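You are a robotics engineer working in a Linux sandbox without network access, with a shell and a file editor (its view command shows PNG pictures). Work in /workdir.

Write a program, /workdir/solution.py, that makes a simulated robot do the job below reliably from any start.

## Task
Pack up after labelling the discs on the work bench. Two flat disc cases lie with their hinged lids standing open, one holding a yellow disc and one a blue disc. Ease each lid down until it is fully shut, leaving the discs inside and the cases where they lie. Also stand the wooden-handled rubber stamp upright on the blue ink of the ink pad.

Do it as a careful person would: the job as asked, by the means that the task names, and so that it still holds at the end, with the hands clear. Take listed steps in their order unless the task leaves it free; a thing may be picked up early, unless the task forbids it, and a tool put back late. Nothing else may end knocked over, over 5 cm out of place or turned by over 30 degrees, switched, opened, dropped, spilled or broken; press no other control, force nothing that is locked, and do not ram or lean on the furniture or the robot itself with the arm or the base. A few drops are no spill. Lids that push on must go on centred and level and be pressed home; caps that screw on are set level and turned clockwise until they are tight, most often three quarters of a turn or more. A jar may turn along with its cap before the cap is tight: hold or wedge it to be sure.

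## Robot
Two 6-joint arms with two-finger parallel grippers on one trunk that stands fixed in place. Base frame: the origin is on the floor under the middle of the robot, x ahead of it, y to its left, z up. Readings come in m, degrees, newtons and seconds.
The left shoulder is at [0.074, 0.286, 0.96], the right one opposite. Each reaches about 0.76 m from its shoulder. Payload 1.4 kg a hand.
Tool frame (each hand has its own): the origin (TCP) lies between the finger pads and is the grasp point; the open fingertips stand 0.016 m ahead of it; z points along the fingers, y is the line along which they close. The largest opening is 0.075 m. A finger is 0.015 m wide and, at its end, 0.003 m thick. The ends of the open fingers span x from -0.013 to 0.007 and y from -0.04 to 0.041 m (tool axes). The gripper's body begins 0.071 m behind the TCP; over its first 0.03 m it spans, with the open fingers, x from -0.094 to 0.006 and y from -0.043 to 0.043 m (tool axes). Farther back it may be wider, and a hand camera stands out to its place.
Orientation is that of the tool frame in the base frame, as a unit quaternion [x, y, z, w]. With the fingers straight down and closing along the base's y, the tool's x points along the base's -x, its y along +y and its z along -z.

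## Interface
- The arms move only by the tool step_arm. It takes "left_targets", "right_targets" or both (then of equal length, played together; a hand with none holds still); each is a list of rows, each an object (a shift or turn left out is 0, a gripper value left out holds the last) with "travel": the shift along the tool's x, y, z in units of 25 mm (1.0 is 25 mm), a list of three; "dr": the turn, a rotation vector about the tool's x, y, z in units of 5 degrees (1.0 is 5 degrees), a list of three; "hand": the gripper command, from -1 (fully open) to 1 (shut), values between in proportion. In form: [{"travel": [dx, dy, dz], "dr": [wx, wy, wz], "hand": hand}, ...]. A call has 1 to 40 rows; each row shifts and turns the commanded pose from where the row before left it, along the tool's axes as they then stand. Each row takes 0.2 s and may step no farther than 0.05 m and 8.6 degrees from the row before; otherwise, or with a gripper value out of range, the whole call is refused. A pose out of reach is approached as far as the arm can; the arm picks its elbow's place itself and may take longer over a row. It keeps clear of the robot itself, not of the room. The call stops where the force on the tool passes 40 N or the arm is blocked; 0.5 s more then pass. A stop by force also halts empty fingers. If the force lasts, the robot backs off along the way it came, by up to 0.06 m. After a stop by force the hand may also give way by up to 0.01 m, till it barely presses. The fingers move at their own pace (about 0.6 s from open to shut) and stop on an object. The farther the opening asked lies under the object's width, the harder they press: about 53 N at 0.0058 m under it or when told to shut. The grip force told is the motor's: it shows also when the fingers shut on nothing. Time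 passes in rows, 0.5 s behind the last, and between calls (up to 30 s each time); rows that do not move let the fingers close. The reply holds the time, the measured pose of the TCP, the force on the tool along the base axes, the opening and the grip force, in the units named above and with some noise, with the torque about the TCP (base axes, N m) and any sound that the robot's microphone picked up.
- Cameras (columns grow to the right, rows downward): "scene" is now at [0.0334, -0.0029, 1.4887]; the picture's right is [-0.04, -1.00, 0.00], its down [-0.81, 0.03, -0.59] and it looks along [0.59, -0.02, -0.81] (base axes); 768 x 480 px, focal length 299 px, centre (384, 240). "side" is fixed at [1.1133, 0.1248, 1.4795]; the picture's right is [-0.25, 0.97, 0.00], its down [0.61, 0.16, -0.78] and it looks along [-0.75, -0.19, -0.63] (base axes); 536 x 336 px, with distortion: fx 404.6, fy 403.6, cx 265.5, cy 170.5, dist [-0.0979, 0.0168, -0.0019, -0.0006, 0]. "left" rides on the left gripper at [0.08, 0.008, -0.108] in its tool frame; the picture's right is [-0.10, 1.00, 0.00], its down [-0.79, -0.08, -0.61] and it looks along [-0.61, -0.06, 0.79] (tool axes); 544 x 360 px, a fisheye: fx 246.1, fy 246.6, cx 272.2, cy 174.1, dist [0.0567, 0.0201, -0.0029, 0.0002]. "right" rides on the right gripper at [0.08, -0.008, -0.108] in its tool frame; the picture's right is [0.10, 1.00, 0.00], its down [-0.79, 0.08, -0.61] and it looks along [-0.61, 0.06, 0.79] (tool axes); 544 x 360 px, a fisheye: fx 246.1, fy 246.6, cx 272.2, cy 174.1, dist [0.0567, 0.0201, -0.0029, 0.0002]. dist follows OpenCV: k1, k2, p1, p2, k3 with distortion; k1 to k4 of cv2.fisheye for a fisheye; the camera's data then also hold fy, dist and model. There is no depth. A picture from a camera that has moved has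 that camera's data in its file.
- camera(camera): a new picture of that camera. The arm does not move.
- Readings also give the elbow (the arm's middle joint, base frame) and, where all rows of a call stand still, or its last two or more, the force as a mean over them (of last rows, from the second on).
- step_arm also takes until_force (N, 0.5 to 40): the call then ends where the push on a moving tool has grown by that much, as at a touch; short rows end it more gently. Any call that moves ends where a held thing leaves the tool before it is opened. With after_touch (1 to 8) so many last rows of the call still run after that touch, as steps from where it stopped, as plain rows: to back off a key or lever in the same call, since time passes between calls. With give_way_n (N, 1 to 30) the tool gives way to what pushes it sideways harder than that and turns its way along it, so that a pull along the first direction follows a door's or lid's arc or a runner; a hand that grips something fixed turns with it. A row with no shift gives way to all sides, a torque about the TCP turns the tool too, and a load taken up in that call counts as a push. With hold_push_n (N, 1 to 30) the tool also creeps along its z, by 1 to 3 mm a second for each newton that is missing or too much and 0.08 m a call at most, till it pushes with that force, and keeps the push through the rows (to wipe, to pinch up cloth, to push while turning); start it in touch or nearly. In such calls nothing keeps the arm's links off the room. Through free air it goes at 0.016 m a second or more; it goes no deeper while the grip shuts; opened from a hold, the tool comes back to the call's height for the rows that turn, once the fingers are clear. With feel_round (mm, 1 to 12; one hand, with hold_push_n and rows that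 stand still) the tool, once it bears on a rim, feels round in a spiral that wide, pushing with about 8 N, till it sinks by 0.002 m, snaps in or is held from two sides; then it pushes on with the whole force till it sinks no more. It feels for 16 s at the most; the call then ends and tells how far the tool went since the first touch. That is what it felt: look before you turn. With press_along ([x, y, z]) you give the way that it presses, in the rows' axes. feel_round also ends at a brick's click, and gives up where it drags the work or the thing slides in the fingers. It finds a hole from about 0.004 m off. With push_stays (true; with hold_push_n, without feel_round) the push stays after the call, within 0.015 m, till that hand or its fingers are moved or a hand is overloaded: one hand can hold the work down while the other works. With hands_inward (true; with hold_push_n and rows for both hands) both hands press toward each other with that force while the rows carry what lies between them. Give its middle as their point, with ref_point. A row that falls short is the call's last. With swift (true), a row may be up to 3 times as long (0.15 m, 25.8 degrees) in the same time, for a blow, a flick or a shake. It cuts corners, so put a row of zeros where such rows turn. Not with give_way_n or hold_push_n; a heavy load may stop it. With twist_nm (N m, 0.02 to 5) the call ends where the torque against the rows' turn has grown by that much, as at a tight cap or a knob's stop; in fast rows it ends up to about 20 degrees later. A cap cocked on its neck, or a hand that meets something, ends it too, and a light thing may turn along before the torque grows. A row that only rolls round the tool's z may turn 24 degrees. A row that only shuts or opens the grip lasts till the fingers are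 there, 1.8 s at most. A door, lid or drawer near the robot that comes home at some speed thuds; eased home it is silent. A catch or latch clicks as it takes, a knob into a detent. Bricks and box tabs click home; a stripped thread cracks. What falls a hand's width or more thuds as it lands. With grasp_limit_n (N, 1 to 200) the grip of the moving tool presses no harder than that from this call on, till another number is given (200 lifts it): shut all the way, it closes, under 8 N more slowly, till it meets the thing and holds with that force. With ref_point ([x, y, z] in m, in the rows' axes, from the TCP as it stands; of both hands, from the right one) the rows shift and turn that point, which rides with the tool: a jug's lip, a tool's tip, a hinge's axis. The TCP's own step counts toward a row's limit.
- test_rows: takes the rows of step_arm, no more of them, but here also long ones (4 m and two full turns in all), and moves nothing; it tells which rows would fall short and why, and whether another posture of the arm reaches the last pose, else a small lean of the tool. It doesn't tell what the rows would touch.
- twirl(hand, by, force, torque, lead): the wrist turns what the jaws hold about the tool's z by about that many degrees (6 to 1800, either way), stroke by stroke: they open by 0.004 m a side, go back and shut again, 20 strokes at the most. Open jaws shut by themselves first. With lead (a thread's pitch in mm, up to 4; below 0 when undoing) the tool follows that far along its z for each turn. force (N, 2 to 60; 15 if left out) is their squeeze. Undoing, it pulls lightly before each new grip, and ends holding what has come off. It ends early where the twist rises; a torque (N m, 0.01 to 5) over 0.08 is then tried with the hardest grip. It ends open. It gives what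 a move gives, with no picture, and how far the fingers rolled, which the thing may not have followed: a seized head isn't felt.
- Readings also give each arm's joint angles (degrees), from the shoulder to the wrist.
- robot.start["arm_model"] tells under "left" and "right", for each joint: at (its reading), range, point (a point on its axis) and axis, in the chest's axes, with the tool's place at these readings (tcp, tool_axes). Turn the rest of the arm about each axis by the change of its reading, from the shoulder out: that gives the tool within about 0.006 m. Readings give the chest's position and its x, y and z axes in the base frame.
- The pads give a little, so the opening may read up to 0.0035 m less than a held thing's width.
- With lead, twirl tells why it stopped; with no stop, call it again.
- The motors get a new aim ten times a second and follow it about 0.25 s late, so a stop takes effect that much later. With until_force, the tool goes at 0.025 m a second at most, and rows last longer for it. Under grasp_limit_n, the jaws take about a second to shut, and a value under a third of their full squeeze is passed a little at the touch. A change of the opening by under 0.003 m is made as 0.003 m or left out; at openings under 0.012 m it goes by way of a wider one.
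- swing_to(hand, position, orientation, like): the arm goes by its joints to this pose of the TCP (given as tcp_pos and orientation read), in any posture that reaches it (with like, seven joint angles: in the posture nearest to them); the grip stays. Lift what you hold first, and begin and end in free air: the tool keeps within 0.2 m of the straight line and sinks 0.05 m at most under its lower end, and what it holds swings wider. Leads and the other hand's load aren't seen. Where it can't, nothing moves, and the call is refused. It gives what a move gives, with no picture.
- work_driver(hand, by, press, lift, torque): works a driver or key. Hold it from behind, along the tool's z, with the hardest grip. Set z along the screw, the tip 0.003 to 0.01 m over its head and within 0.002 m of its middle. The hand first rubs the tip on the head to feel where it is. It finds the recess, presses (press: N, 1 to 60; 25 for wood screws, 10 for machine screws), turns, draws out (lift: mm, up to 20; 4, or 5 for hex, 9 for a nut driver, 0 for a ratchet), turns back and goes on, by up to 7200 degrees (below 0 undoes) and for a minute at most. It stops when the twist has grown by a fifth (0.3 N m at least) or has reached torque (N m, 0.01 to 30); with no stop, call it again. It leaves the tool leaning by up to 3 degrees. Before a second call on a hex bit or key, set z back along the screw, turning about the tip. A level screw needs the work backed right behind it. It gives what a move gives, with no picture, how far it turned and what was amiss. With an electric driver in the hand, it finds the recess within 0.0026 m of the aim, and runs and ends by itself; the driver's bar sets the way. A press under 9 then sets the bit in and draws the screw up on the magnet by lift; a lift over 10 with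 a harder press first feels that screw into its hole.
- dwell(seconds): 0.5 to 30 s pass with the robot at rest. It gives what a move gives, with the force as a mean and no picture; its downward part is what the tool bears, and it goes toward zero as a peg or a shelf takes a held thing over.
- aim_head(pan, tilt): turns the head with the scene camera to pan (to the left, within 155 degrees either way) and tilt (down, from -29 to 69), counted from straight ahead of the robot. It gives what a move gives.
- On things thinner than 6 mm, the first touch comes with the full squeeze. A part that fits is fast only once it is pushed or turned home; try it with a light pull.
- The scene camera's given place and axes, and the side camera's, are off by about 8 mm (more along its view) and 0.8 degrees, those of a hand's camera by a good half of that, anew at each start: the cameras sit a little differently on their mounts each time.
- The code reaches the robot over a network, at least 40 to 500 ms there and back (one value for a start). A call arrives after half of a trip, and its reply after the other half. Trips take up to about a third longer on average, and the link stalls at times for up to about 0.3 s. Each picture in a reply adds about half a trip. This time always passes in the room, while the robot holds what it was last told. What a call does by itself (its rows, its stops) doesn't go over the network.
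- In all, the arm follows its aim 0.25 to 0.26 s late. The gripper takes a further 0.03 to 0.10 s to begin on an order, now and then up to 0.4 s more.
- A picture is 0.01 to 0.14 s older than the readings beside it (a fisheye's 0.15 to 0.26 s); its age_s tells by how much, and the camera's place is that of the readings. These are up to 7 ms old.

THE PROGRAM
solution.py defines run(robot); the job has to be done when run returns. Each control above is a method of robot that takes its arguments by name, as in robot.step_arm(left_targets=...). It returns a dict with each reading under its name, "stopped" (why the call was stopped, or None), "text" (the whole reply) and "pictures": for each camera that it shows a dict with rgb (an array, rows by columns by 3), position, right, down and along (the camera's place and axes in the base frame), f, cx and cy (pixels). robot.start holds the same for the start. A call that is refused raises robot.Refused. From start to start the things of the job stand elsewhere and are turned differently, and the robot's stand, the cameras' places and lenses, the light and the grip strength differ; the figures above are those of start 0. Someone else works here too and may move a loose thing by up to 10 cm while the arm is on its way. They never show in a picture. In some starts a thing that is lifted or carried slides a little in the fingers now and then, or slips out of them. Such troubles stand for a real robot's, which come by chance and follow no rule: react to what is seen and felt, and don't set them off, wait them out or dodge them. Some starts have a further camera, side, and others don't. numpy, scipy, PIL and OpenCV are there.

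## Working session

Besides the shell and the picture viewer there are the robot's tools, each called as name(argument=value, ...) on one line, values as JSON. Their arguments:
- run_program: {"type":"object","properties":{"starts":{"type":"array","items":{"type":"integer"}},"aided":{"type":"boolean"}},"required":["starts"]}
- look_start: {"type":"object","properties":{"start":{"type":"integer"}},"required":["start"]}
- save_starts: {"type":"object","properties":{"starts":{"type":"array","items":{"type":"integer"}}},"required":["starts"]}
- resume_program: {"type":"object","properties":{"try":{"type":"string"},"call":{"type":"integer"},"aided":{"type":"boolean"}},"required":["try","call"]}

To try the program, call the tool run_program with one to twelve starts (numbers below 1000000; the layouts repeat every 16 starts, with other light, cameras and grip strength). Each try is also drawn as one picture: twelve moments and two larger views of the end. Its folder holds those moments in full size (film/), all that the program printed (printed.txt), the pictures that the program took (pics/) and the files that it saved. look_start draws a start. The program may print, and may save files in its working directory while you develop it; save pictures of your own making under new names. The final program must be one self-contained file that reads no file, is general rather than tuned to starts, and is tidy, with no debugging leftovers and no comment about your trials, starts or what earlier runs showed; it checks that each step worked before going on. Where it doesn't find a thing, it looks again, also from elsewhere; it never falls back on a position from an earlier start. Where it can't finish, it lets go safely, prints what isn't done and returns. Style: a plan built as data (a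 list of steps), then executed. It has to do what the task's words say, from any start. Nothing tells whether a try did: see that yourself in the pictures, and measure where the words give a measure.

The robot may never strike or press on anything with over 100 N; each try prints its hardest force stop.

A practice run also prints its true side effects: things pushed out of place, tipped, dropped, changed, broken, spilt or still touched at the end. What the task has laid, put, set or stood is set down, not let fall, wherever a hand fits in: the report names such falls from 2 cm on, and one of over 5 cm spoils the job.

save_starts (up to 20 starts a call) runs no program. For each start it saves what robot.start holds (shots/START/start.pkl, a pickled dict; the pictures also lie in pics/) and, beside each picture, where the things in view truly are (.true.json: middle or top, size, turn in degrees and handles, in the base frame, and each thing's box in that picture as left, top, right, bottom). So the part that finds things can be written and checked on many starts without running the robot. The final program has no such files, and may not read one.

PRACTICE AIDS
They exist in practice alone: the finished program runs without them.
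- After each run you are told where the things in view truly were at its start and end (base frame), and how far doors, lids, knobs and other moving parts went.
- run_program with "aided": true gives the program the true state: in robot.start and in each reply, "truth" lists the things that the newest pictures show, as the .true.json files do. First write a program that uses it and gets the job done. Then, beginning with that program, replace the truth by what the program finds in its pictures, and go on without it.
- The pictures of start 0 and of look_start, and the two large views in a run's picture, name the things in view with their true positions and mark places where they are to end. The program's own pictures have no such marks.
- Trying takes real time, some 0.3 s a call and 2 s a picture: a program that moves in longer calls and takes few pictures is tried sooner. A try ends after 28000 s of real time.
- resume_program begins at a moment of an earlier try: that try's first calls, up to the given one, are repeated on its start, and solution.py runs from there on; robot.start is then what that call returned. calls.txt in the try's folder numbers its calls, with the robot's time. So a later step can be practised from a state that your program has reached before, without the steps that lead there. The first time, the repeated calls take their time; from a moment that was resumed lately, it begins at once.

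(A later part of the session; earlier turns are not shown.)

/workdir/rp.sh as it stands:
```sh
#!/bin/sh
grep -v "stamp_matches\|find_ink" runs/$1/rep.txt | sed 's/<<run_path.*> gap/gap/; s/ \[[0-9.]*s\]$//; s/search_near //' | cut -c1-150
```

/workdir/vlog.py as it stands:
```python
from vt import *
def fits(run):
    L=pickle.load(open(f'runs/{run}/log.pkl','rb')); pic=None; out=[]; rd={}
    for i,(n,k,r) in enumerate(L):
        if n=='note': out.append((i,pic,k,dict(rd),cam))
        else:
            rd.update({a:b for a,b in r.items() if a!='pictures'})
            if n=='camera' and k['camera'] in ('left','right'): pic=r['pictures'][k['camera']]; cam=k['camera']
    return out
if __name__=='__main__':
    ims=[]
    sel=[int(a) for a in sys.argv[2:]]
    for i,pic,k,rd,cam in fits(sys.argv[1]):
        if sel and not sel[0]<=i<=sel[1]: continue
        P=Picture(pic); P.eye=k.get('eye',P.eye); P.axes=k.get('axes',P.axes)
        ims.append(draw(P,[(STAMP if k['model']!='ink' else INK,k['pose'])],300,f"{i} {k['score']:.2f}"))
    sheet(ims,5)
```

run_program(starts=[200,201,202,203,204,205,206,207,208,209,210,211], aided=true)

```text
start 200: the program ran to its end; ended at 268 s after 99 calls; force stops 0; side effects: none; picture: runs/023_start200/film.png
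truly, at the start (base frame, m): mix disc case lid middle [0.5, -0.297, 0.833], turned to 100.0 degrees (shut 0.0, open 170.0); backup disc case lid middle [0.5, 0.053, 0.833], turned to 100.0 degrees (shut 0.0, open 170.0); rubber stamp middle [0.399, -0.096, 0.799], turned 81.0 degrees; ink pad top [0.521, -0.056, 0.774], turned -82.0 degrees; backup disc case middle [0.5, 0.122, 0.764], turned -180.0 degrees; backup disc middle [0.5, 0.13, 0.765], turned -180.0 degrees; ink pad middle [0.557, -0.051, 0.768], turned -82.0 degrees; mix disc case middle [0.5, -0.228, 0.764], turned -180.0 degrees; mix disc middle [0.5, -0.22, 0.765], turned -180.0 degrees
truly, at the end (base frame, m): mix disc case lid middle [0.5, -0.222, 0.77], turned to -0.0 degrees (shut 0.0, open 170.0); backup disc case lid middle [0.5, 0.128, 0.77], turned to -0.0 degrees (shut 0.0, open 170.0); rubber stamp middle [0.529, -0.05, 0.813], turned -84.0 degrees; ink pad top [0.522, -0.055, 0.774], turned -82.0 degrees; mix disc case middle [0.5, -0.228, 0.764], turned -180.0 degrees; mix disc middle [0.5, -0.22, 0.765], turned -180.0 degrees; track sheet middle [0.58, 0.39, 0.76], turned -86.0 degrees
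truly, parts that move: mix disc case lid turns from 0 (shut) to 170 (open) degrees: 100 at the start, -0 to 100 on the way, -0 at the end; backup disc case lid turns from 0 (shut) to 170 (open) degrees: 100 at the start, -0 to 100 on the way, -0 at the end; desk fan vanes turns from 0 (shut) to 180 (open) degrees: -0 at the start, -0 to -0 on the way, -0 at the end; desk fan speed dial turns from 0 (shut) to 120 (open) degrees: 0 at the start, 0 to 0 on the way, 0 at the end; kitchen scale tare button slides from 0 (shut) to 2 (open) mm: -0 at the start, -0 to -0 on the way, -0 at the end
Setback: dropped for practice
Both cases are shut and the stamp stands on the ink.

start 201: the program ran to its end; ended at 114 s after 58 calls; force stops 0; side effects: rubber stamp was let fall 3 cm into its place; picture: runs/023_start201/film.png
truly, at the start (base frame, m): mix disc case lid middle [0.5, -0.297, 0.833], turned to 100.0 degrees (shut 0.0, open 170.0); backup disc case lid middle [0.5, 0.053, 0.833], turned to 100.0 degrees (shut 0.0, open 170.0); rubber stamp middle [0.394, 0.007, 0.799], turned 120.0 degrees; ink pad top [0.683, -0.052, 0.774], turned 73.0 degrees; backup disc case middle [0.5, 0.122, 0.764], turned -180.0 degrees; backup disc middle [0.5, 0.13, 0.765], turned -180.0 degrees; mix disc case middle [0.5, -0.228, 0.764], turned -180.0 degrees; mix disc middle [0.5, -0.22, 0.765], turned -180.0 degrees
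truly, at the end (base frame, m): mix disc case lid middle [0.5, -0.222, 0.77], turned to -0.0 degrees (shut 0.0, open 170.0); backup disc case lid middle [0.5, 0.129, 0.77], turned to -0.0 degrees (shut 0.0, open 170.0); rubber stamp middle [0.68, -0.053, 0.813], turned 76.0 degrees; ink pad top [0.683, -0.052, 0.774], turned 73.0 degrees; mix disc case middle [0.5, -0.228, 0.764], turned -180.0 degrees; track sheet middle [0.58, 0.39, 0.76], turned -86.0 degrees; mix disc middle [0.5, -0.22, 0.765], turned -180.0 degrees
truly, parts that move: mix disc case lid turns from 0 (shut) to 170 (open) degrees: 100 at the start, -0 to 100 on the way, -0 at the end; backup disc case lid turns from 0 (shut) to 170 (open) degrees: 100 at the start, -0 to 100 on the way, -0 at the end; desk fan vanes turns from 0 (shut) to 180 (open) degrees: -0 at the start, -0 to -0 on the way, -0 at the end; desk fan speed dial turns from 0 (shut) to 120 (open) degrees: 0 at the start, 0 to 0 on the way, 0 at the end; kitchen scale tare button slides from 0 (shut) to 2 (open) mm: -0 at the start, -0 to -0 on the way, -0 at the end; spray bottle trigger turns from 0 (shut) to 20 (open) degrees: -0 at the start, -0 to -0 on the way, -0 at the end
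Setback: dropped for practice
Both cases are shut and the stamp stands on the ink.

start 202: the program ran to its end; ended at 465 s after 202 calls; force stops 0; side effects: none; picture: runs/023_start202/film.png
truly, at the start (base frame, m): mix disc case lid middle [0.5, -0.297, 0.833], turned to 100.0 degrees (shut 0.0, open 170.0); backup disc case lid middle [0.5, 0.053, 0.833], turned to 100.0 degrees (shut 0.0, open 170.0); rubber stamp middle [0.342, 0.072, 0.799], turned 8.0 degrees; ink pad top [0.542, -0.025, 0.774], turned -141.0 degrees; backup disc case middle [0.5, 0.122, 0.764], turned -180.0 degrees; backup disc middle [0.5, 0.13, 0.765], turned -180.0 degrees; ink pad middle [0.565, -0.053, 0.768], turned -141.0 degrees; mix disc case middle [0.5, -0.228, 0.764], turned -180.0 degrees; mix disc middle [0.5, -0.22, 0.765], turned -180.0 degrees
truly, at the end (base frame, m): mix disc case lid middle [0.5, -0.222, 0.77], turned to -0.0 degrees (shut 0.0, open 170.0); backup disc case lid middle [0.5, 0.128, 0.77], turned to -0.0 degrees (shut 0.0, open 170.0); rubber stamp middle [0.549, -0.026, 0.813], turned 35.0 degrees; ink pad top [0.546, -0.027, 0.774], turned -142.0 degrees; mix disc case middle [0.5, -0.228, 0.764], turned -180.0 degrees; mix disc middle [0.5, -0.22, 0.765], turned -180.0 degrees; track sheet middle [0.58, 0.39, 0.76], turned -86.0 degrees
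truly, parts that move: mix disc case lid turns from 0 (shut) to 170 (open) degrees: 100 at the start, -0 to 100 on the way, -0 at the end; backup disc case lid turns from 0 (shut) to 170 (open) degrees: 100 at the start, -0 to 100 on the way, -0 at the end; desk fan vanes turns from 0 (shut) to 180 (open) degrees: -0 at the start, -0 to -0 on the way, -0 at the end; desk fan speed dial turns from 0 (shut) to 120 (open) degrees: 0 at the start, 0 to 0 on the way, 0 at the end; kitchen scale tare button slides from 0 (shut) to 2 (open) mm: -0 at the start, -0 to -0 on the way, -0 at the end
Setback: dropped for practice
Both cases are shut and the stamp stands on the ink.

start 203: the program ran to its end; ended at 688 s after 195 calls; force stops 0; side effects: stamp tipped; picture: runs/023_start203/film.png
truly, at the start (base frame, m): mix disc case lid middle [0.5, -0.247, 0.833], turned to 100.0 degrees (shut 0.0, open 170.0); backup disc case lid middle [0.5, 0.103, 0.833], turned to 100.0 degrees (shut 0.0, open 170.0); rubber stamp middle [0.284, -0.008, 0.799], turned -99.0 degrees; ink pad top [0.66, -0.081, 0.774], turned -48.0 degrees; backup disc case middle [0.5, 0.172, 0.764], turned -180.0 degrees; backup disc middle [0.5, 0.18, 0.765], turned -180.0 degrees; mix disc middle [0.5, -0.17, 0.765], turned -180.0 degrees; mix disc case middle [0.5, -0.178, 0.764], turned -180.0 degrees
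truly, at the end (base frame, m): mix disc case lid middle [0.5, -0.172, 0.77], turned to -0.0 degrees (shut 0.0, open 170.0); backup disc case lid middle [0.5, 0.178, 0.77], turned to -0.0 degrees (shut 0.0, open 170.0); rubber stamp middle [0.693, 0.004, 0.779], turned 132.0 degrees; ink pad top [0.668, -0.095, 0.774], turned -55.0 degrees; track sheet middle [0.58, 0.44, 0.76], turned -86.0 degrees; mix disc case middle [0.5, -0.178, 0.764], turned -180.0 degrees
truly, parts that move: mix disc case lid turns from 0 (shut) to 170 (open) degrees: 100 at the start, -0 to 100 on the way, -0 at the end; backup disc case lid turns from 0 (shut) to 170 (open) degrees: 100 at the start, -0 to 100 on the way, -0 at the end; desk fan vanes turns from 0 (shut) to 180 (open) degrees: -0 at the start, -0 to -0 on the way, -0 at the end; desk fan speed dial turns from 0 (shut) to 120 (open) degrees: 0 at the start, 0 to 0 on the way, 0 at the end; kitchen scale tare button slides from 0 (shut) to 2 (open) mm: -0 at the start, -0 to -0 on the way, -0 at the end; spray bottle trigger turns from 0 (shut) to 20 (open) degrees: -0 at the start, -0 to -0 on the way, -0 at the end
Setback: dropped for practice
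Setback: the hand has met something on its way to the stamp
Setback: the left arm was stopped: stopped in row 4 (left hand): the held thing left the tool; the commanded pose is now the measured one
Setback: the hand has met something on its way to the stamp
Setback: the hand has met something on its way to the stamp
Setback: the hand has met something on its way to the stamp
Setback: the hand has met something on its way to the stamp
Setback: the hand has met something on its way to the stamp
Setback: the hand has met something on its way to the stamp
Setback: no hand can take the stamp to the ink
Setback: no hand can take the stamp to the ink
Setback: no hand can take the stamp to the ink
Not done: stand the stamp on the ink

start 204: the program ran to its end; ended at 191 s after 102 calls; force stops 0; side effects: none; picture: runs/023_start204/film.png
truly, at the start (base frame, m): mix disc case lid middle [0.5, -0.247, 0.833], turned to 100.0 degrees (shut 0.0, open 170.0); backup disc case lid middle [0.5, 0.103, 0.833], turned to 100.0 degrees (shut 0.0, open 170.0); rubber stamp middle [0.417, 0.052, 0.799], turned 86.0 degrees; ink pad top [0.687, 0.027, 0.774], turned 31.0 degrees; backup disc case middle [0.5, 0.172, 0.764], turned -180.0 degrees; backup disc middle [0.5, 0.18, 0.765], turned -180.0 degrees; mix disc middle [0.5, -0.17, 0.765], turned -180.0 degrees; mix disc case middle [0.5, -0.178, 0.764], turned -180.0 degrees
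truly, at the end (base frame, m): mix disc case lid middle [0.5, -0.172, 0.77], turned to -0.0 degrees (shut 0.0, open 170.0); backup disc case lid middle [0.5, 0.178, 0.77], turned to -0.0 degrees (shut 0.0, open 170.0); rubber stamp middle [0.69, 0.024, 0.813], turned 32.0 degrees; ink pad top [0.685, 0.026, 0.774], turned 30.0 degrees; track sheet middle [0.58, 0.44, 0.76], turned -86.0 degrees
truly, parts that move: mix disc case lid turns from 0 (shut) to 170 (open) degrees: 100 at the start, -0 to 100 on the way, -0 at the end; backup disc case lid turns from 0 (shut) to 170 (open) degrees: 100 at the start, -0 to 100 on the way, -0 at the end; desk fan vanes turns from 0 (shut) to 180 (open) degrees: -0 at the start, -0 to -0 on the way, -0 at the end; desk fan speed dial turns from 0 (shut) to 120 (open) degrees: 0 at the start, 0 to 0 on the way, 0 at the end; spray bottle trigger turns from 0 (shut) to 20 (open) degrees: -0 at the start, -0 to -0 on the way, -0 at the end; kitchen scale tare button slides from 0 (shut) to 2 (open) mm: -0 at the start, -0 to -0 on the way, -0 at the end
Setback: dropped for practice
Both cases are shut and the stamp stands on the ink.

start 205: the program ran to its end; ended at 417 s after 268 calls; force stops 0; side effects: none; picture: runs/023_start205/film.png
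truly, at the start (base frame, m): mix disc case lid middle [0.55, -0.297, 0.833], turned to 100.0 degrees (shut 0.0, open 170.0); backup disc case lid middle [0.55, 0.053, 0.833], turned to 100.0 degrees (shut 0.0, open 170.0); rubber stamp middle [0.363, -0.058, 0.799], turned -168.0 degrees; ink pad top [0.637, -0.025, 0.774], turned 106.0 degrees; backup disc case middle [0.55, 0.122, 0.764], turned -180.0 degrees; backup disc middle [0.55, 0.13, 0.765], turned -180.0 degrees; ink pad middle [0.602, -0.035, 0.768], turned 106.0 degrees
truly, at the end (base frame, m): mix disc case lid middle [0.55, -0.221, 0.77], turned to -0.0 degrees (shut 0.0, open 170.0); backup disc case lid middle [0.55, 0.129, 0.77], turned to -0.0 degrees (shut 0.0, open 170.0); rubber stamp middle [0.662, -0.011, 0.813], turned 98.0 degrees; ink pad top [0.651, -0.013, 0.774], turned 107.0 degrees
truly, parts that move: mix disc case lid turns from 0 (shut) to 170 (open) degrees: 100 at the start, -0 to 100 on the way, -0 at the end; backup disc case lid turns from 0 (shut) to 170 (open) degrees: 100 at the start, -0 to 100 on the way, -0 at the end; desk fan vanes turns from 0 (shut) to 180 (open) degrees: -0 at the start, -0 to -0 on the way, -0 at the end; desk fan speed dial turns from 0 (shut) to 120 (open) degrees: 0 at the start, 0 to 0 on the way, 0 at the end; kitchen scale tare button slides from 0 (shut) to 2 (open) mm: -0 at the start, -0 to -0 on the way, -0 at the end; spray bottle trigger turns from 0 (shut) to 20 (open) degrees: -0 at the start, -0 to -0 on the way, -0 at the end
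Setback: dropped for practice
Not done: stand the stamp on the ink

start 206: the program ran to its end; ended at 383 s after 181 calls; force stops 0; side effects: none; picture: runs/023_start206/film.png
truly, at the start (base frame, m): mix disc case lid middle [0.5, -0.297, 0.833], turned to 100.0 degrees (shut 0.0, open 170.0); backup disc case lid middle [0.5, 0.053, 0.833], turned to 100.0 degrees (shut 0.0, open 170.0); rubber stamp middle [0.433, -0.017, 0.799], turned -70.0 degrees; ink pad top [0.571, -0.071, 0.774], turned -87.0 degrees; backup disc case middle [0.5, 0.122, 0.764], turned -180.0 degrees; backup disc middle [0.5, 0.13, 0.765], turned -180.0 degrees; ink pad middle [0.607, -0.069, 0.768], turned -87.0 degrees; mix disc case middle [0.5, -0.228, 0.764], turned -180.0 degrees; mix disc middle [0.5, -0.22, 0.765], turned -180.0 degrees
truly, at the end (base frame, m): mix disc case lid middle [0.5, -0.222, 0.77], turned to -0.0 degrees (shut 0.0, open 170.0); backup disc case lid middle [0.5, 0.128, 0.77], turned to -0.0 degrees (shut 0.0, open 170.0); rubber stamp middle [0.579, -0.067, 0.813], turned 92.0 degrees; ink pad top [0.573, -0.069, 0.774], turned -88.0 degrees; mix disc case middle [0.5, -0.228, 0.764], turned 180.0 degrees; mix disc middle [0.5, -0.22, 0.765], turned 180.0 degrees; track sheet middle [0.58, 0.39, 0.76], turned -86.0 degrees
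truly, parts that move: mix disc case lid turns from 0 (shut) to 170 (open) degrees: 100 at the start, -0 to 100 on the way, -0 at the end; backup disc case lid turns from 0 (shut) to 170 (open) degrees: 100 at the start, -0 to 100 on the way, -0 at the end; desk fan vanes turns from 0 (shut) to 180 (open) degrees: -0 at the start, -0 to -0 on the way, -0 at the end; desk fan speed dial turns from 0 (shut) to 120 (open) degrees: 0 at the start, 0 to 0 on the way, 0 at the end; kitchen scale tare button slides from 0 (shut) to 2 (open) mm: -0 at the start, -0 to -0 on the way, -0 at the end; spray bottle trigger turns from 0 (shut) to 20 (open) degrees: -0 at the start, -0 to -0 on the way, -0 at the end
Setback: the right arm was stopped: stopped in row 6 (right hand): the held thing left the tool; the commanded pose is now the measured one
Setback: dropped for practice
Both cases are shut and the stamp stands on the ink.

start 207: the program ran to its end; ended at 466 s after 203 calls; force stops 0; side effects: none; picture: runs/023_start207/film.png
truly, at the start (base frame, m): mix disc case lid middle [0.5, -0.297, 0.833], turned to 100.0 degrees (shut 0.0, open 170.0); backup disc case lid middle [0.5, 0.053, 0.833], turned to 100.0 degrees (shut 0.0, open 170.0); rubber stamp middle [0.347, -0.053, 0.799], turned 147.0 degrees; ink pad top [0.627, -0.028, 0.774], turned -129.0 degrees; backup disc case middle [0.5, 0.122, 0.764], turned -180.0 degrees; backup disc middle [0.5, 0.13, 0.765], turned -180.0 degrees; mix disc case middle [0.5, -0.228, 0.764], turned -180.0 degrees; mix disc middle [0.5, -0.22, 0.765], turned -180.0 degrees
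truly, at the end (base frame, m): mix disc case lid middle [0.5, -0.222, 0.77], turned to -0.0 degrees (shut 0.0, open 170.0); backup disc case lid middle [0.499, 0.133, 0.77], turned to -0.0 degrees (shut 0.0, open 170.0); rubber stamp middle [0.631, -0.024, 0.813], turned 50.0 degrees; ink pad top [0.629, -0.027, 0.774], turned -129.0 degrees; track sheet middle [0.58, 0.39, 0.76], turned -86.0 degrees; mix disc case middle [0.5, -0.228, 0.764], turned -180.0 degrees; mix disc middle [0.5, -0.22, 0.765], turned -180.0 degrees
truly, parts that move: mix disc case lid turns from 0 (shut) to 170 (open) degrees: 100 at the start, -0 to 100 on the way, -0 at the end; backup disc case lid turns from 0 (shut) to 170 (open) degrees: 100 at the start, -0 to 100 on the way, -0 at the end; desk fan vanes turns from 0 (shut) to 180 (open) degrees: -0 at the start, -0 to -0 on the way, -0 at the end; desk fan speed dial turns from 0 (shut) to 120 (open) degrees: 0 at the start, 0 to 0 on the way, 0 at the end; kitchen scale tare button slides from 0 (shut) to 2 (open) mm: -0 at the start, -0 to -0 on the way, -0 at the end; spray bottle trigger turns from 0 (shut) to 20 (open) degrees: -0 at the start, -0 to -0 on the way, -0 at the end
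Setback: dropped for practice
Setback: the right arm was stopped: stopped in row 24 (right hand): the held thing left the tool; the commanded pose is now the measured one
Setback: the right arm was stopped: stopped in row 11 (right hand): the held thing left the tool; the commanded pose is now the measured one
Both cases are shut and the stamp stands on the ink.

start 208: the program ran to its end; ended at 488 s after 210 calls; force stops 0; side effects: none; picture: runs/023_start208/film.png
truly, at the start (base frame, m): mix disc case lid middle [0.5, -0.297, 0.833], turned to 100.0 degrees (shut 0.0, open 170.0); backup disc case lid middle [0.5, 0.053, 0.833], turned to 100.0 degrees (shut 0.0, open 170.0); rubber stamp middle [0.33, -0.05, 0.799], turned 13.0 degrees; ink pad top [0.643, -0.19, 0.774], turned -6.0 degrees; backup disc case middle [0.5, 0.122, 0.764], turned -180.0 degrees; backup disc middle [0.5, 0.13, 0.765], turned -180.0 degrees; mix disc middle [0.5, -0.22, 0.765], turned -180.0 degrees; mix disc case middle [0.5, -0.228, 0.764], turned -180.0 degrees
truly, at the end (base frame, m): mix disc case lid middle [0.5, -0.222, 0.77], turned to -0.0 degrees (shut 0.0, open 170.0); backup disc case lid middle [0.504, 0.143, 0.77], turned to -0.0 degrees (shut 0.0, open 170.0); rubber stamp middle [0.647, -0.193, 0.813], turned -6.0 degrees; ink pad top [0.645, -0.19, 0.774], turned -6.0 degrees; mix disc case middle [0.5, -0.228, 0.764], turned -180.0 degrees; track sheet middle [0.58, 0.39, 0.76], turned -86.0 degrees; mix disc middle [0.5, -0.22, 0.765], turned -180.0 degrees
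truly, parts that move: mix disc case lid turns from 0 (shut) to 170 (open) degrees: 100 at the start, -0 to 100 on the way, -0 at the end; backup disc case lid turns from 0 (shut) to 170 (open) degrees: 100 at the start, -0 to 100 on the way, -0 at the end; desk fan vanes turns from 0 (shut) to 180 (open) degrees: -0 at the start, -0 to -0 on the way, -0 at the end; desk fan speed dial turns from 0 (shut) to 120 (open) degrees: 0 at the start, 0 to 0 on the way, 0 at the end; kitchen scale tare button slides from 0 (shut) to 2 (open) mm: -0 at the start, -0 to -0 on the way, -0 at the end; spray bottle trigger turns from 0 (shut) to 20 (open) degrees: -0 at the start, -0 to -0 on the way, -0 at the end
Setback: dropped for practice
Setback: the hand has met something on its way to the stamp
Both cases are shut and the stamp stands on the ink.

start 209: the program ran to its end; ended at 734 s after 211 calls; force stops 0; side effects: none; picture: runs/023_start209/film.png
truly, at the start (base frame, m): mix disc case lid middle [0.5, -0.297, 0.833], turned to 100.0 degrees (shut 0.0, open 170.0); backup disc case lid middle [0.5, 0.053, 0.833], turned to 100.0 degrees (shut 0.0, open 170.0); rubber stamp middle [0.501, -0.081, 0.799], turned -176.0 degrees; ink pad top [0.61, -0.1, 0.774], turned -6.0 degrees; backup disc middle [0.5, 0.13, 0.765], turned -180.0 degrees; backup disc case middle [0.5, 0.122, 0.764], turned -180.0 degrees; mix disc case middle [0.5, -0.228, 0.764], turned -180.0 degrees; mix disc middle [0.5, -0.22, 0.765], turned -180.0 degrees
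truly, at the end (base frame, m): mix disc case lid middle [0.5, -0.222, 0.77], turned to -0.0 degrees (shut 0.0, open 170.0); backup disc case lid middle [0.5, 0.129, 0.77], turned to -0.0 degrees (shut 0.0, open 170.0); rubber stamp middle [0.624, -0.082, 0.814], turned 166.0 degrees; ink pad top [0.615, -0.104, 0.774], turned -11.0 degrees; mix disc case middle [0.5, -0.228, 0.764], turned 180.0 degrees; mix disc middle [0.5, -0.22, 0.765], turned 180.0 degrees; track sheet middle [0.58, 0.39, 0.76], turned -86.0 degrees
truly, parts that move: mix disc case lid turns from 0 (shut) to 170 (open) degrees: 100 at the start, -0 to 100 on the way, -0 at the end; backup disc case lid turns from 0 (shut) to 170 (open) degrees: 100 at the start, -0 to 100 on the way, -0 at the end; desk fan vanes turns from 0 (shut) to 180 (open) degrees: -0 at the start, -0 to -0 on the way, -0 at the end; desk fan speed dial turns from 0 (shut) to 120 (open) degrees: 0 at the start, 0 to 0 on the way, 0 at the end; kitchen scale tare button slides from 0 (shut) to 2 (open) mm: -0 at the start, -0 to -0 on the way, -0 at the end; spray bottle trigger turns from 0 (shut) to 20 (open) degrees: -0 at the start, -0 to -0 on the way, -0 at the end
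Setback: dropped for practice
Setback: the hand has met something on its way to the stamp
Setback: the hand has met something on its way to the stamp
Setback: no hand can take the stamp to the ink
Setback: no hand can take the stamp to the ink
Setback: no hand can take the stamp to the ink
Setback: no hand can take the stamp to the ink
Setback: no hand can take the stamp to the ink
Setback: no hand can take the stamp to the ink
Setback: no hand can take the stamp to the ink
Not done: stand the stamp on the ink

start 210: the program ran to its end; ended at 443 s after 191 calls; force stops 0; side effects: none; picture: runs/023_start210/film.png
truly, at the start (base frame, m): mix disc case lid middle [0.55, -0.297, 0.833], turned to 100.0 degrees (shut 0.0, open 170.0); backup disc case lid middle [0.55, 0.053, 0.833], turned to 100.0 degrees (shut 0.0, open 170.0); rubber stamp middle [0.342, -0.016, 0.799], turned -82.0 degrees; ink pad top [0.716, -0.055, 0.774], turned -25.0 degrees; backup disc middle [0.55, 0.13, 0.765], turned -180.0 degrees; backup disc case middle [0.55, 0.122, 0.764], turned -180.0 degrees
truly, at the end (base frame, m): mix disc case lid middle [0.55, -0.221, 0.77], turned to -0.0 degrees (shut 0.0, open 170.0); backup disc case lid middle [0.55, 0.13, 0.77], turned to -0.0 degrees (shut 0.0, open 170.0); rubber stamp middle [0.721, -0.056, 0.813], turned 151.0 degrees; ink pad top [0.718, -0.054, 0.774], turned -25.0 degrees
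truly, parts that move: mix disc case lid turns from 0 (shut) to 170 (open) degrees: 100 at the start, -0 to 100 on the way, -0 at the end; backup disc case lid turns from 0 (shut) to 170 (open) degrees: 100 at the start, -0 to 100 on the way, -0 at the end; desk fan vanes turns from 0 (shut) to 180 (open) degrees: -0 at the start, -0 to -0 on the way, -0 at the end; desk fan speed dial turns from 0 (shut) to 120 (open) degrees: 0 at the start, 0 to 0 on the way, 0 at the end; spray bottle trigger turns from 0 (shut) to 20 (open) degrees: -0 at the start, -0 to -0 on the way, -0 at the end; kitchen scale tare button slides from 0 (shut) to 2 (open) mm: -0 at the start, -0 to -0 on the way, -0 at the end
Setback: dropped for practice
Setback: the stamp is not where it was
Both cases are shut and the stamp stands on the ink.

start 211: the program ran to its end; ended at 178 s after 94 calls; force stops 0; side effects: none; picture: runs/023_start211/film.png
truly, at the start (base frame, m): mix disc case lid middle [0.5, -0.247, 0.833], turned to 100.0 degrees (shut 0.0, open 170.0); backup disc case lid middle [0.5, 0.103, 0.833], turned to 100.0 degrees (shut 0.0, open 170.0); rubber stamp middle [0.323, 0.107, 0.799], turned -92.0 degrees; ink pad top [0.573, -0.011, 0.774], turned -89.0 degrees; backup disc case middle [0.5, 0.172, 0.764], turned -180.0 degrees; backup disc middle [0.5, 0.18, 0.765], turned -180.0 degrees; mix disc case middle [0.5, -0.178, 0.764], turned -180.0 degrees; mix disc middle [0.5, -0.17, 0.765], turned -180.0 degrees; ink pad middle [0.609, -0.01, 0.768], turned -89.0 degrees
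truly, at the end (base frame, m): mix disc case lid middle [0.5, -0.172, 0.77], turned to -0.0 degrees (shut 0.0, open 170.0); backup disc case lid middle [0.5, 0.179, 0.77], turned to -0.0 degrees (shut 0.0, open 170.0); rubber stamp middle [0.578, -0.013, 0.813], turned -88.0 degrees; ink pad top [0.575, -0.012, 0.774], turned -88.0 degrees; track sheet middle [0.58, 0.44, 0.76], turned -86.0 degrees; backup disc middle [0.5, 0.18, 0.765], turned 180.0 degrees; mix disc case middle [0.5, -0.178, 0.764], turned 180.0 degrees
truly, parts that move: mix disc case lid turns from 0 (shut) to 170 (open) degrees: 100 at the start, -0 to 100 on the way, -0 at the end; backup disc case lid turns from 0 (shut) to 170 (open) degrees: 100 at the start, -0 to 100 on the way, -0 at the end; desk fan vanes turns from 0 (shut) to 180 (open) degrees: -0 at the start, -0 to -0 on the way, -0 at the end; desk fan speed dial turns from 0 (shut) to 120 (open) degrees: 0 at the start, 0 to 0 on the way, 0 at the end; kitchen scale tare button slides from 0 (shut) to 2 (open) mm: -0 at the start, -0 to -0 on the way, -0 at the end; spray bottle trigger turns from 0 (shut) to 20 (open) degrees: -0 at the start, -0 to -0 on the way, -0 at the end
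Setback: dropped for practice
Both cases are shut and the stamp stands on the ink.
```

```bash
cd /workdir; ./rp.sh 023_start205 | cut -c1-140 | sed -n '12,200p' | grep -v " plain d \| look " | head -70
```

```text
   92 #43 take_stamp (362 -52 758 h13 l0) droop [-2.8  1.9  0. ] gap 0.0294 kit [-7.8 -3.  -5.5]
  107 #51 DROPPED (610 -8 815 h-58 l26)
  115 #54 find_stamp_on_ink (-15 -19 -0 h13 l0) 
  115 #55 find_stamp (621 -3 775 h116 l0) 
  115 #55 plan_stamp_move right cost 0.1 tilt 54 -> (646 -14 774 h103 l0) 
  127 #59 plan_stamp_move right cost 0.1 tilt 54 -> (646 -14 774 h103 l0) 
  147 #80 take_stamp (614 -3 778 h108 l4) droop [ 7.8 -8.3  0. ] gap 0.0290 kit [-1.9 -1.6 -2.8]
  155 #91 0.49 (648 -11 783 h-77 l3) ink d [6.6 2.6 4. ]
  160 #97 0.59 (663 -6 774 h-71 l9) ink d [15.   5.2 -9.1]
  164 #102 0.60 (657 -5 774 h-75 l13) ink d [-6.2  0.5  0.3]
  167 #107 0.63 (653 -4 779 h-74 l12) ink d [-4.3  1.1  4.8]
  170 #112 0.63 (654 -4 779 h-74 l12) ink d [ 0.9 -0.5  0.8]
  173 #117 0.63 (655 -5 779 h-74 l13) ink d [ 1.  -1.  -0.2]
  185 #127 touch_down True [ 3. 40.] lag [ 0.1 -1.   8.6]
  195 #131 find_stamp_on_ink (-5 20 -0 h7 l0) 
  195 #132 find_stamp (661 -1 775 h113 l0) 
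  195 #132 plan_stamp_move right cost 0.2 tilt 60 -> (646 -11 774 h106 l0) 
  208 #136 plan_stamp_move right cost 0.2 tilt 60 -> (646 -11 774 h106 l0) 
  228 #157 take_stamp (652 -4 779 h115 l0) droop [-2.4 10.7  0. ] gap 0.0291 kit [-2.8  0.8 -3.8]
  234 #166 0.57 (633 -19 771 h-72 l4) ink d [ -3.2  -5.1 -10. ]
  240 #172 0.63 (631 -22 776 h-73 l9) ink d [-2.3 -2.5  5.5]
  244 #177 0.61 (640 -17 778 h-74 l10) ink d [8.8 4.6 1.5]
  247 #182 0.62 (632 -20 779 h-74 l10) ink d [-7.6 -2.5  1.3]
  250 #187 0.51 (643 -19 776 h-74 l10) ink d [10.9  0.2 -2.6]
  253 #192 0.85 (636 -21 778 h-74 l10) ink d [-6.5 -1.4  2.1]
  265 #202 touch_down True [15.8 53.8] lag [-1.8  0.2  8. ]
  274 #206 find_stamp_on_ink (1 20 -0 h-1 l0) 
  274 #207 find_stamp (670 -5 775 h104 l0) 
  274 #207 plan_stamp_move right cost 0.3 tilt 60 -> (652 -9 774 h106 l0) 
  287 #211 plan_stamp_move right cost 0.3 tilt 60 -> (652 -9 774 h106 l0) 
  304 #230 take_stamp (663 -5 778 h102 l0) droop [ 5.5 -5.6  0. ] gap 0.0290 kit [-3.2 -1.6 -3.7]
  311 #240 0.54 (657 -6 780 h-73 l3) ink d [11.6  2.6  2.3]
  317 #246 0.64 (658 -5 775 h-74 l10) ink d [ 0.8  1.9 -5.6]
  320 #251 0.62 (657 -4 779 h-72 l9) ink d [-1.1  0.4  4.1]
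  337 #266 touch_down True [ 3. 34.] lag [ 5.7  1.2 27.9]
  346 #270 find_stamp_on_ink (1 21 -0 h6 l0) 
  346 #271 find_stamp (677 -0 775 h109 l0) 
  346 #271 plan_stamp_move right cost 0.4 tilt 63 -> (657 -4 774 h105 l0) 
  358 #275 plan_stamp_move right cost 0.4 tilt 63 -> (657 -4 774 h105 l0) 
  381 #300 take_stamp (667 -2 780 h114 l1) droop [ 3.8 -2.6  0. ] gap 0.0290 kit [-5.5 -1.8 -4.2]
  387 #309 0.60 (659 -4 781 h-73 l3) ink d [10.2  2.2 -0.8]
  394 #316 0.73 (659 -6 777 h-74 l5) ink d [ 0.6 -2.3 -3.6]
  403 #324 touch_down True [17.1 55.1] lag [ 0.2 -0.1 10.7]
  414 #328 find_stamp_on_ink (2 14 0 h170 l0) 
  414 #331 find_stamp_on_ink (2 14 -0 h171 l0) 
```

```bash
cd /workdir; ./rp.sh 023_start209 | cut -c1-140 | sed -n '12,200p' | grep -v " look " | head -60;  echo; ./rp.sh 023_start203 | cut -c1-140 | sed -n '12,200p' | grep -v " look " | head -70
```

```text
  105 #51 0.62 (500 -72 768 h-179 l0) plain d [-1.1  1.3  0.1] TRUE [0.501, -0.081, 0.821] tilt 0
  109 #52 take_stamp (500 -72 768 h-179 l0) droop [-2.2  5.1  0. ] gap 0.0294 kit [-2.3 -0.  -3.8]
  113 #56 0.58 (501 -73 809 h-179 l2) plain d [ 0.9  0.3 -0.3] TRUE [0.501, -0.08, 0.862] tilt 2
  121 #60 DROPPED (553 -54 816 h178 l23)
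  128 #63 find_stamp_on_ink None 
  128 #64 find_stamp (538 -45 775 h-168 l90) 
  128 #64 plan_stamp_move right cost 27.8 BLOCK tilt -180 -> (390 -68 775 h-120 l90) 
  166 #68 0.44 (580 -21 778 h-166 l88) plain d [40.9 23.9  5.3] TRUE [0.53, 0.016, 0.775] tilt 96
  166 #68 plan_stamp_move right cost 27.8 BLOCK tilt -180 -> (390 -68 775 h-120 l90) 
  188 #72 0.48 (560 -26 779 h-170 l87) plain d [-16.   -4.3   2. ] TRUE [0.53, 0.016, 0.775] tilt 96
  191 #75 0.47 (555 -28 784 h-170 l90) plain d [-5. -2.  2.] TRUE [0.53, 0.016, 0.775] tilt 96
  195 #77 take_stamp SETBACK the hand has met something on its way to the stamp
  203 #80 find_stamp_on_ink None 
  203 #81 find_stamp (540 -40 775 h175 l90) 
  203 #81 plan_stamp_move left cost 16.5 tilt 60 -> (460 -50 760 h30 l0) 
  240 #85 0.56 (540 -48 782 h168 l94) plain d [ 7.3 -8.9  3.2] TRUE [0.55, 0.02, 0.775] tilt 96
  240 #85 plan_stamp_move left cost 28.4 BLOCK tilt -180 -> (342 -80 775 h150 l90) 
  265 #88 0.50 (560 -55 785 h171 l95) plain d [16.9 -7.2  1.4] TRUE [0.55, 0.02, 0.775] tilt 96
  269 #92 0.45 (554 -57 784 h171 l94) plain d [-6.3 -1.2  0.4] TRUE [0.55, 0.02, 0.775] tilt 96
  272 #95 0.47 (554 -51 787 h171 l95) plain d [-0.2  6.1  2.2] TRUE [0.55, 0.02, 0.775] tilt 96
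  274 #96 take_stamp SETBACK the hand has met something on its way to the stamp
  283 #99 find_stamp_on_ink None 
  283 #100 find_stamp (546 -41 775 h167 l90) 
  283 #100 plan_stamp_move right cost 34.0 BLOCK tilt -180 -> (390 -68 775 h-120 l90) 
  319 #104 0.45 (550 -33 794 h162 l92) plain d [ 8.7  5.8 17.4] TRUE [0.563, 0.018, 0.775] tilt 97
  319 #104 plan_stamp_move right cost 33.7 BLOCK tilt -180 -> (390 -68 775 h-120 l90) 
  337 #108 0.50 (568 -31 786 h163 l89) plain d [18.1  2.8 -5.2] TRUE [0.563, 0.018, 0.775] tilt 97
  341 #112 0.53 (547 -32 790 h161 l91) plain d [-19.9  -1.4   1.9] TRUE [0.563, 0.018, 0.775] tilt 97
  347 #118 0.44 (548 -31 792 h157 l91) plain d [ 5.1 -0.5  1.8] TRUE [0.57, 0.019, 0.775] tilt 96
  353 #124 0.47 (548 -27 791 h155 l91) plain d [ 2.   2.5 -0.9] TRUE [0.574, 0.019, 0.775] tilt 96
  356 #128 0.55 (548 -26 791 h155 l91) plain d [ 0.4  1.  -0.3] TRUE [0.574, 0.019, 0.775] tilt 96
  361 #129 take_stamp (548 -26 790 h155 l90) droop [0. 0. 0.] gap 0.0165 kit [-6.4 54.2 27.8]
  364 #133 0.56 (549 -28 838 h156 l92) plain d [-1.  -1.2  1.1] TRUE [0.572, 0.019, 0.822] tilt 96
  374 #137 0.52 (377 -92 834 h-123 l90) plain d [ 0.3 -0.5  0.1] TRUE [0.324, -0.065, 0.829] tilt 90
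  377 #140 0.52 (398 -56 835 h-121 l90) plain d [-0.4 -0.1  0.1] TRUE [0.345, -0.034, 0.829] tilt 90
  400 #159 touch_down True [29.1 67.1] lag [2.9 1.9 7.7]
  409 #163 find_stamp_on_ink None 
  409 #164 find_stamp (405 -59 775 h-122 l90) 
  409 #164 plan_stamp_move right cost 8.6 tilt 60 -> (607 -108 774 h169 l0) 
  429 #168 0.61 (406 -50 787 h-125 l91) plain d [ 3.1 11.7 11.1] TRUE [0.357, -0.025, 0.776] tilt 89
  429 #168 plan_stamp_move right cost 8.6 tilt 60 -> (607 -108 774 h169 l0) 
  432 #172 0.61 (406 -49 785 h-124 l90) plain d [-0.1  0.7 -1.4] TRUE [0.357, -0.025, 0.776] tilt 89
  436 #176 0.58 (403 -51 785 h-125 l87) plain d [-2.8 -1.2  2.8] TRUE [0.357, -0.025, 0.776] tilt 89
  439 #179 0.54 (402 -52 783 h-125 l87) plain d [-0.8 -0.8 -1.7] TRUE [0.357, -0.025, 0.776] tilt 89
  443 #180 take_stamp (402 -52 786 h-125 l90) droop [0. 0. 0.] gap 0.0304 kit [-3.4 -0.8  5.3]
  446 #184 0.44 (403 -52 826 h-124 l91) plain d [-0.5 -0.7 -2.1] TRUE [0.357, -0.025, 0.817] tilt 89
  457 #188 0.55 (599 -139 814 h166 l3) plain d [-0.8 -0.   0.1] TRUE [0.599, -0.142, 0.875] tilt 1
  457 #190 0.87 (615 -99 768 h167 l0) ink d [  9.1   0.4 -21.9]
  462 #193 0.59 (612 -127 799 h169 l24) plain d [ 0.  -2.7 -1.2] TRUE [0.62, -0.104, 0.855] tilt 3
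  462 #195 0.56 (612 -96 771 h167 l1) ink d [-2.6  2.5  2.6]
  466 #198 0.56 (609 -95 778 h168 l11) plain d [-0.4 -0.3 -0.1] TRUE [0.615, -0.083, 0.837] tilt 8
  466 #200 0.50 (614 -91 775 h167 l1) ink d [1.9 5.  3.9]
  469 #203 0.56 (613 -94 786 h168 l8) plain d [-1.1 -2.  -1.6] TRUE [0.618, -0.084, 0.848] tilt 11
  469 #205 0.62 (613 -93 775 h167 l1) ink d [-1.1 -2.2 -0. ]
  473 #208 0.57 (615 -86 793 h168 l4) plain d [2.1 5.8 3.9] TRUE [0.619, -0.086, 0.852] tilt 13
  473 #210 0.51 (613 -93 775 h167 l1) ink d [-0.1  0.6  0.4]
  476 #213 0.54 (614 -93 796 h168 l4) plain d [-0.4 -0.4 -0.3] TRUE [0.618, -0.093, 0.855] tilt 14
  476 #215 0.51 (613 -92 775 h167 l1) ink d [ 0.3  0.4 -0.2]
  494 #229 touch_down True [12.2 50.2] lag [ 1.3  1.3 12.8]
  506 #233 find_stamp_on_ink (-7 -26 -0 h-3 l0) 

   98 #47 take_stamp (280 5 761 h83 l0) droop [-1.9  5.5  0. ] gap 0.0295 kit [-6.  -0.7 -2.5]
  101 #51 0.55 (279 5 797 h81 l2) plain d [-0.5 -0.9  0.2] TRUE [0.282, -0.008, 0.857] tilt 1
  116 #55 DROPPED (587 -20 823 h-19 l30)
  124 #58 find_stamp_on_ink None 
  124 #59 find_stamp (603 1 775 h-177 l90) 
  124 #59 plan_stamp_move left cost 28.9 tilt 54 -> (510 0 760 h30 l0) 
  154 #63 0.55 (590 -8 789 h177 l93) plain d [-7.  -8.8 11.1] TRUE [0.593, 0.058, 0.776] tilt 89
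  154 #63 plan_stamp_move left cost 30.6 BLOCK tilt -180 -> (560 -35 775 h180 l90) 
  170 #66 0.53 (598 -7 771 h178 l90) plain d [  6.9   0.9 -15.8] TRUE [0.593, 0.058, 0.776] tilt 89
  174 #71 0.57 (601 -4 771 h-180 l90) plain d [1.3 2.3 0.7] TRUE [0.593, 0.058, 0.776] tilt 89
  178 #75 0.56 (603 -2 773 h-179 l89) plain d [1.  2.3 2.4] TRUE [0.593, 0.058, 0.776] tilt 89
  181 #77 take_stamp SETBACK the hand has met something on its way to the stamp
  190 #80 find_stamp_on_ink None 
  190 #81 find_stamp (608 1 775 h177 l90) 
  190 #81 plan_stamp_move left cost 33.5 BLOCK tilt -180 -> (560 -35 775 h180 l90) 
  217 #85 0.51 (597 -3 777 h174 l93) plain d [-7.9 -3.9 -0.8] TRUE [0.601, 0.058, 0.776] tilt 89
  217 #85 plan_stamp_move left cost 32.5 BLOCK tilt -180 -> (560 -35 775 h180 l90) 
  233 #91 0.52 (601 -6 775 h175 l91) plain d [ 2.7 -3.1 -0.3] TRUE [0.601, 0.058, 0.776] tilt 89
  238 #96 0.55 (610 0 773 h179 l89) plain d [4.3 6.1 0.9] TRUE [0.601, 0.058, 0.776] tilt 89
  241 #100 0.54 (613 3 774 h-178 l88) plain d [0.7 3.1 1.6] TRUE [0.601, 0.058, 0.776] tilt 89
  243 #103 0.50 (612 3 774 h-179 l88) plain d [-0.6 -0.  -0.2] TRUE [0.601, 0.058, 0.776] tilt 89
  246 #104 take_stamp (612 3 776 h-179 l90) droop [0. 0. 0.] gap 0.0160 kit [24.  52.2 -4.1]
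  250 #106   !! step_arm stopped in row 4 (left hand): the held thing left the tool; the commanded pose is now the measured one None
  258 #109 find_stamp_on_ink None 
  258 #110 find_stamp (645 -5 775 h173 l90) 
  258 #110 plan_stamp_move left cost 31.7 BLOCK tilt -180 -> (560 -35 775 h180 l90) 
  291 #114 0.48 (631 -13 780 h167 l93) plain d [-6.9 -9.2  1.7] TRUE [0.642, 0.05, 0.775] tilt 95
  291 #114 plan_stamp_move left cost 30.9 BLOCK tilt -180 -> (560 -35 775 h180 l90) 
  304 #119 0.48 (646 -14 775 h167 l90) plain d [14.3 -0.4 -2.5] TRUE [0.642, 0.05, 0.775] tilt 95
  310 #125 0.53 (645 -9 777 h168 l93) plain d [-2.   4.6 -0.4] TRUE [0.642, 0.05, 0.775] tilt 95
  312 #126 take_stamp SETBACK the hand has met something on its way to the stamp
  321 #129 find_stamp_on_ink None 
  321 #130 find_stamp (652 -8 775 h167 l90) 
  321 #130 plan_stamp_move left cost 40.7 BLOCK tilt -180 -> (560 -35 775 h180 l90) 
  350 #134 0.50 (658 -16 771 h161 l89) plain d [ 12.4 -10.   -3.4] TRUE [0.656, 0.047, 0.775] tilt 96
  350 #134 plan_stamp_move left cost 39.2 BLOCK tilt -180 -> (560 -35 775 h180 l90) 
  363 #139 0.52 (655 -15 776 h160 l92) plain d [-1.6  0.2  2.1] TRUE [0.656, 0.047, 0.775] tilt 96
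  366 #142 0.52 (653 -14 778 h165 l92) plain d [-7.4  3.2  1.6] TRUE [0.656, 0.047, 0.775] tilt 96
  368 #143 take_stamp SETBACK the hand has met something on its way to the stamp
  377 #146 find_stamp_on_ink None 
  377 #147 find_stamp (658 -9 775 h158 l90) 
  377 #147 plan_stamp_move left cost 50.2 BLOCK tilt -180 -> (560 -35 775 h180 l90) 
  403 #151 0.51 (665 -20 774 h153 l91) plain d [ 11.6 -13.5  -2.1] TRUE [0.67, 0.043, 0.775] tilt 97
  403 #151 plan_stamp_move left cost 48.7 BLOCK tilt -180 -> (560 -35 775 h180 l90) 
  414 #155 0.49 (659 -15 779 h152 l92) plain d [-5.4  4.8  3.5] TRUE [0.67, 0.043, 0.775] tilt 97
  418 #159 0.52 (655 -13 780 h152 l94) plain d [-3.1  1.4 -1.1] TRUE [0.67, 0.043, 0.775] tilt 97
  420 #160 take_stamp SETBACK the hand has met something on its way to the stamp
  428 #163 find_stamp_on_ink None 
  428 #164 find_stamp (667 -12 775 h158 l90) 
  428 #164 plan_stamp_move left cost 56.3 BLOCK tilt -180 -> (560 -35 775 h180 l90) 
  457 #168 0.52 (668 -21 773 h152 l91) plain d [  6.4 -11.8  -3.1] TRUE [0.678, 0.039, 0.775] tilt 98
  457 #168 plan_stamp_move left cost 51.9 BLOCK tilt -180 -> (560 -35 775 h180 l90) 
  469 #172 0.50 (667 -21 779 h151 l93) plain d [ 1.  -0.9  3.5] TRUE [0.678, 0.039, 0.775] tilt 98
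  471 #175 0.52 (660 -16 782 h149 l95) plain d [-5.9  4.   0.7] TRUE [0.678, 0.039, 0.775] tilt 98
  474 #177 take_stamp SETBACK the hand has met something on its way to the stamp
  483 #180 find_stamp_on_ink None 
  483 #181 find_stamp (673 -15 775 h153 l90) 
  483 #181 plan_stamp_move left cost 57.1 BLOCK tilt -180 -> (560 -35 775 h180 l90) 
  510 #185 0.50 (676 -28 775 h147 l93) plain d [  8.2 -15.8  -2.8] TRUE [0.689, 0.033, 0.775] tilt 98
  510 #185 plan_stamp_move left cost 61.6 BLOCK tilt -180 -> (560 -35 775 h180 l90) 
  522 #190 0.50 (672 -24 777 h146 l93) plain d [-2.3  3.7  1.8] TRUE [0.689, 0.033, 0.775] tilt 98
  528 #196 0.55 (666 -21 784 h143 l95) plain d [-4.7  1.3  4.2] TRUE [0.689, 0.033, 0.775] tilt 98
  531 #198 take_stamp SETBACK the hand has met something on its way to the stamp
  540 #201 find_stamp_on_ink None 
  540 #202 find_stamp (678 -20 775 h148 l90) 
  540 #202 plan_stamp_move left cost 59.3 BLOCK tilt -180 -> (560 -35 775 h180 l90) 
  564 #206 0.53 (679 -34 776 h141 l93) plain d [  6.3 -18.2  -1.5] TRUE [0.699, 0.026, 0.775] tilt 98
  564 #206 plan_stamp_move left cost 71.8 BLOCK tilt -180 -> (560 -35 775 h180 l90) 
  575 #210 0.51 (677 -29 779 h140 l94) plain d [-1.   4.   1.4] TRUE [0.699, 0.026, 0.775] tilt 98
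  577 #213 0.56 (669 -24 784 h137 l95) plain d [-5.8  2.3  3.9] TRUE [0.699, 0.026, 0.775] tilt 98
```

```bash
cd /workdir; cat vfull.py | head -30; ./rp.sh 023_start209 | tail -8 | cut -c1-120; ./rp.sh 023_start205 | sed -n '/#55 /,/#131/p' | grep -v "plain d.*xx" | cut -c1-130 | grep -v " look " | head -32; python3 vfull.py 023_start209:188,193,213 023_start205:80,96,116 2>&1 | tail -3
```

```text
from vlog import *
from PIL import Image
ims=[]
for a in sys.argv[1:]:
  run,ids=a.split(':'); ids=[int(x) for x in ids.split(',')]
  for i,pic,k,rd,cam in fits(run):
    if i in ids:
        P=Picture(pic); P.eye=k['eye']; P.axes=k['axes']
        im=cv2.resize(np.ascontiguousarray(pic['rgb'])[:200,90:460],None,fx=2,fy=2,interpolation=cv2.INTER_CUBIC)
        for u,v in trace(P,INK if k['model']=='ink' else STAMP,k['pose'])[1]: cv2.circle(im,(int(round(2*(u-90)+.5)),int(round(2*v+.5))),1,(0,255,0),-1)
        cv2.putText(im,f"{run} {i} {k['score']:.2f}",(5,390),0,0.5,(255,255,255),1); ims.append(im)
while len(ims)%2: ims.append(0*ims[0])
Image.fromarray(np.vstack([np.hstack(ims[i:i+2]) for i in range(0,len(ims),2)]).astype(np.uint8)).save('pics/a.png')
  506 #243 find_stamp_on_ink (-6 -27 -0 h-2 l0) 
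  506 #244 find_stamp (595 -78 809 h168 l107) 
  506 #244 plan_stamp_move SETBACK no hand can take the stamp to the ink
  506 #245 find_stamp_on_ink (-7 -26 -0 h-4 l0) 
  506 #246 find_stamp (597 -79 809 h168 l107) 
  506 #246 plan_stamp_move SETBACK no hand can take the stamp to the ink
  506 #247 find_stamp_on_ink (-7 -26 0 h-4 l0) 
  506 #250 find_stamp_on_ink (-5 -26 -0 h-4 l0) 
  115 #55 find_stamp (621 -3 775 h116 l0) 
  115 #55 plan_stamp_move right cost 0.1 tilt 54 -> (646 -14 774 h103 l0) 
  127 #59 0.65 (618 -10 780 h118 l1) plain d [-4.4 -5.2  4.6] TRUE [0.615, -0.013, 0.836] tilt 4
  127 #59 plan_stamp_move right cost 0.1 tilt 54 -> (646 -14 774 h103 l0) 
  131 #64 0.65 (618 -10 781 h118 l1) plain d [ 1.  -2.7  1.1] TRUE [0.615, -0.013, 0.836] tilt 4
  135 #68 0.62 (614 -7 778 h118 l1) plain d [-0.5  3.7 -1.2] TRUE [0.615, -0.013, 0.836] tilt 4
  140 #74 0.64 (610 -8 779 h113 l11) plain d [ 3.1  5.3 -0.9] TRUE [0.615, -0.013, 0.836] tilt 4
  144 #79 0.63 (614 -3 778 h108 l4) plain d [ 0.1 -0.6 -1.1] TRUE [0.615, -0.013, 0.836] tilt 4
  147 #80 take_stamp (614 -3 778 h108 l4) droop [ 7.8 -8.3  0. ] gap 0.0290 kit [-1.9 -1.6 -2.8]
  152 #86 0.61 (608 -5 806 h103 l8) plain d [-3.3  0.8 -0.4] TRUE [0.616, -0.01, 0.863] tilt 5
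  155 #89 0.61 (606 -30 796 h106 l4) plain d [2.4 1.8 1.4] TRUE [0.597, -0.038, 0.851] tilt 1
  155 #91 0.49 (648 -11 783 h-77 l3) ink d [6.6 2.6 4. ]
  160 #95 0.62 (651 -10 810 h103 l2) plain d [0.2 0.1 0. ] TRUE [0.646, -0.02, 0.867] tilt 3
  160 #97 0.59 (663 -6 774 h-71 l9) ink d [15.   5.2 -9.1]
  164 #100 0.63 (663 -6 802 h109 l8) plain d [-0.1 -0.2 -0.2] TRUE [0.653, -0.019, 0.858] tilt 6
  164 #102 0.60 (657 -5 774 h-75 l13) ink d [-6.2  0.5  0.3]
  167 #105 0.67 (657 -10 783 h107 l12) plain d [-2.  -1.3 -0.7] TRUE [0.646, -0.027, 0.837] tilt 9
  167 #107 0.63 (653 -4 779 h-74 l12) ink d [-4.3  1.1  4.8]
  170 #110 0.65 (648 -4 785 h105 l11) plain d [-0.5 -0.5 -0.2] TRUE [0.638, -0.019, 0.839] tilt 9
  170 #112 0.63 (654 -4 779 h-74 l12) ink d [ 0.9 -0.5  0.8]
  173 #115 0.68 (654 -2 789 h104 l13) plain d [1.8 2.  0.5] TRUE [0.639, -0.018, 0.842] tilt 10
  173 #117 0.63 (655 -5 779 h-74 l13) ink d [ 1.  -1.  -0.2]
  185 #127 touch_down True [ 3. 40.] lag [ 0.1 -1.   8.6]
  195 #131 find_stamp_on_ink (-5 20 -0 h7 l0) 
```

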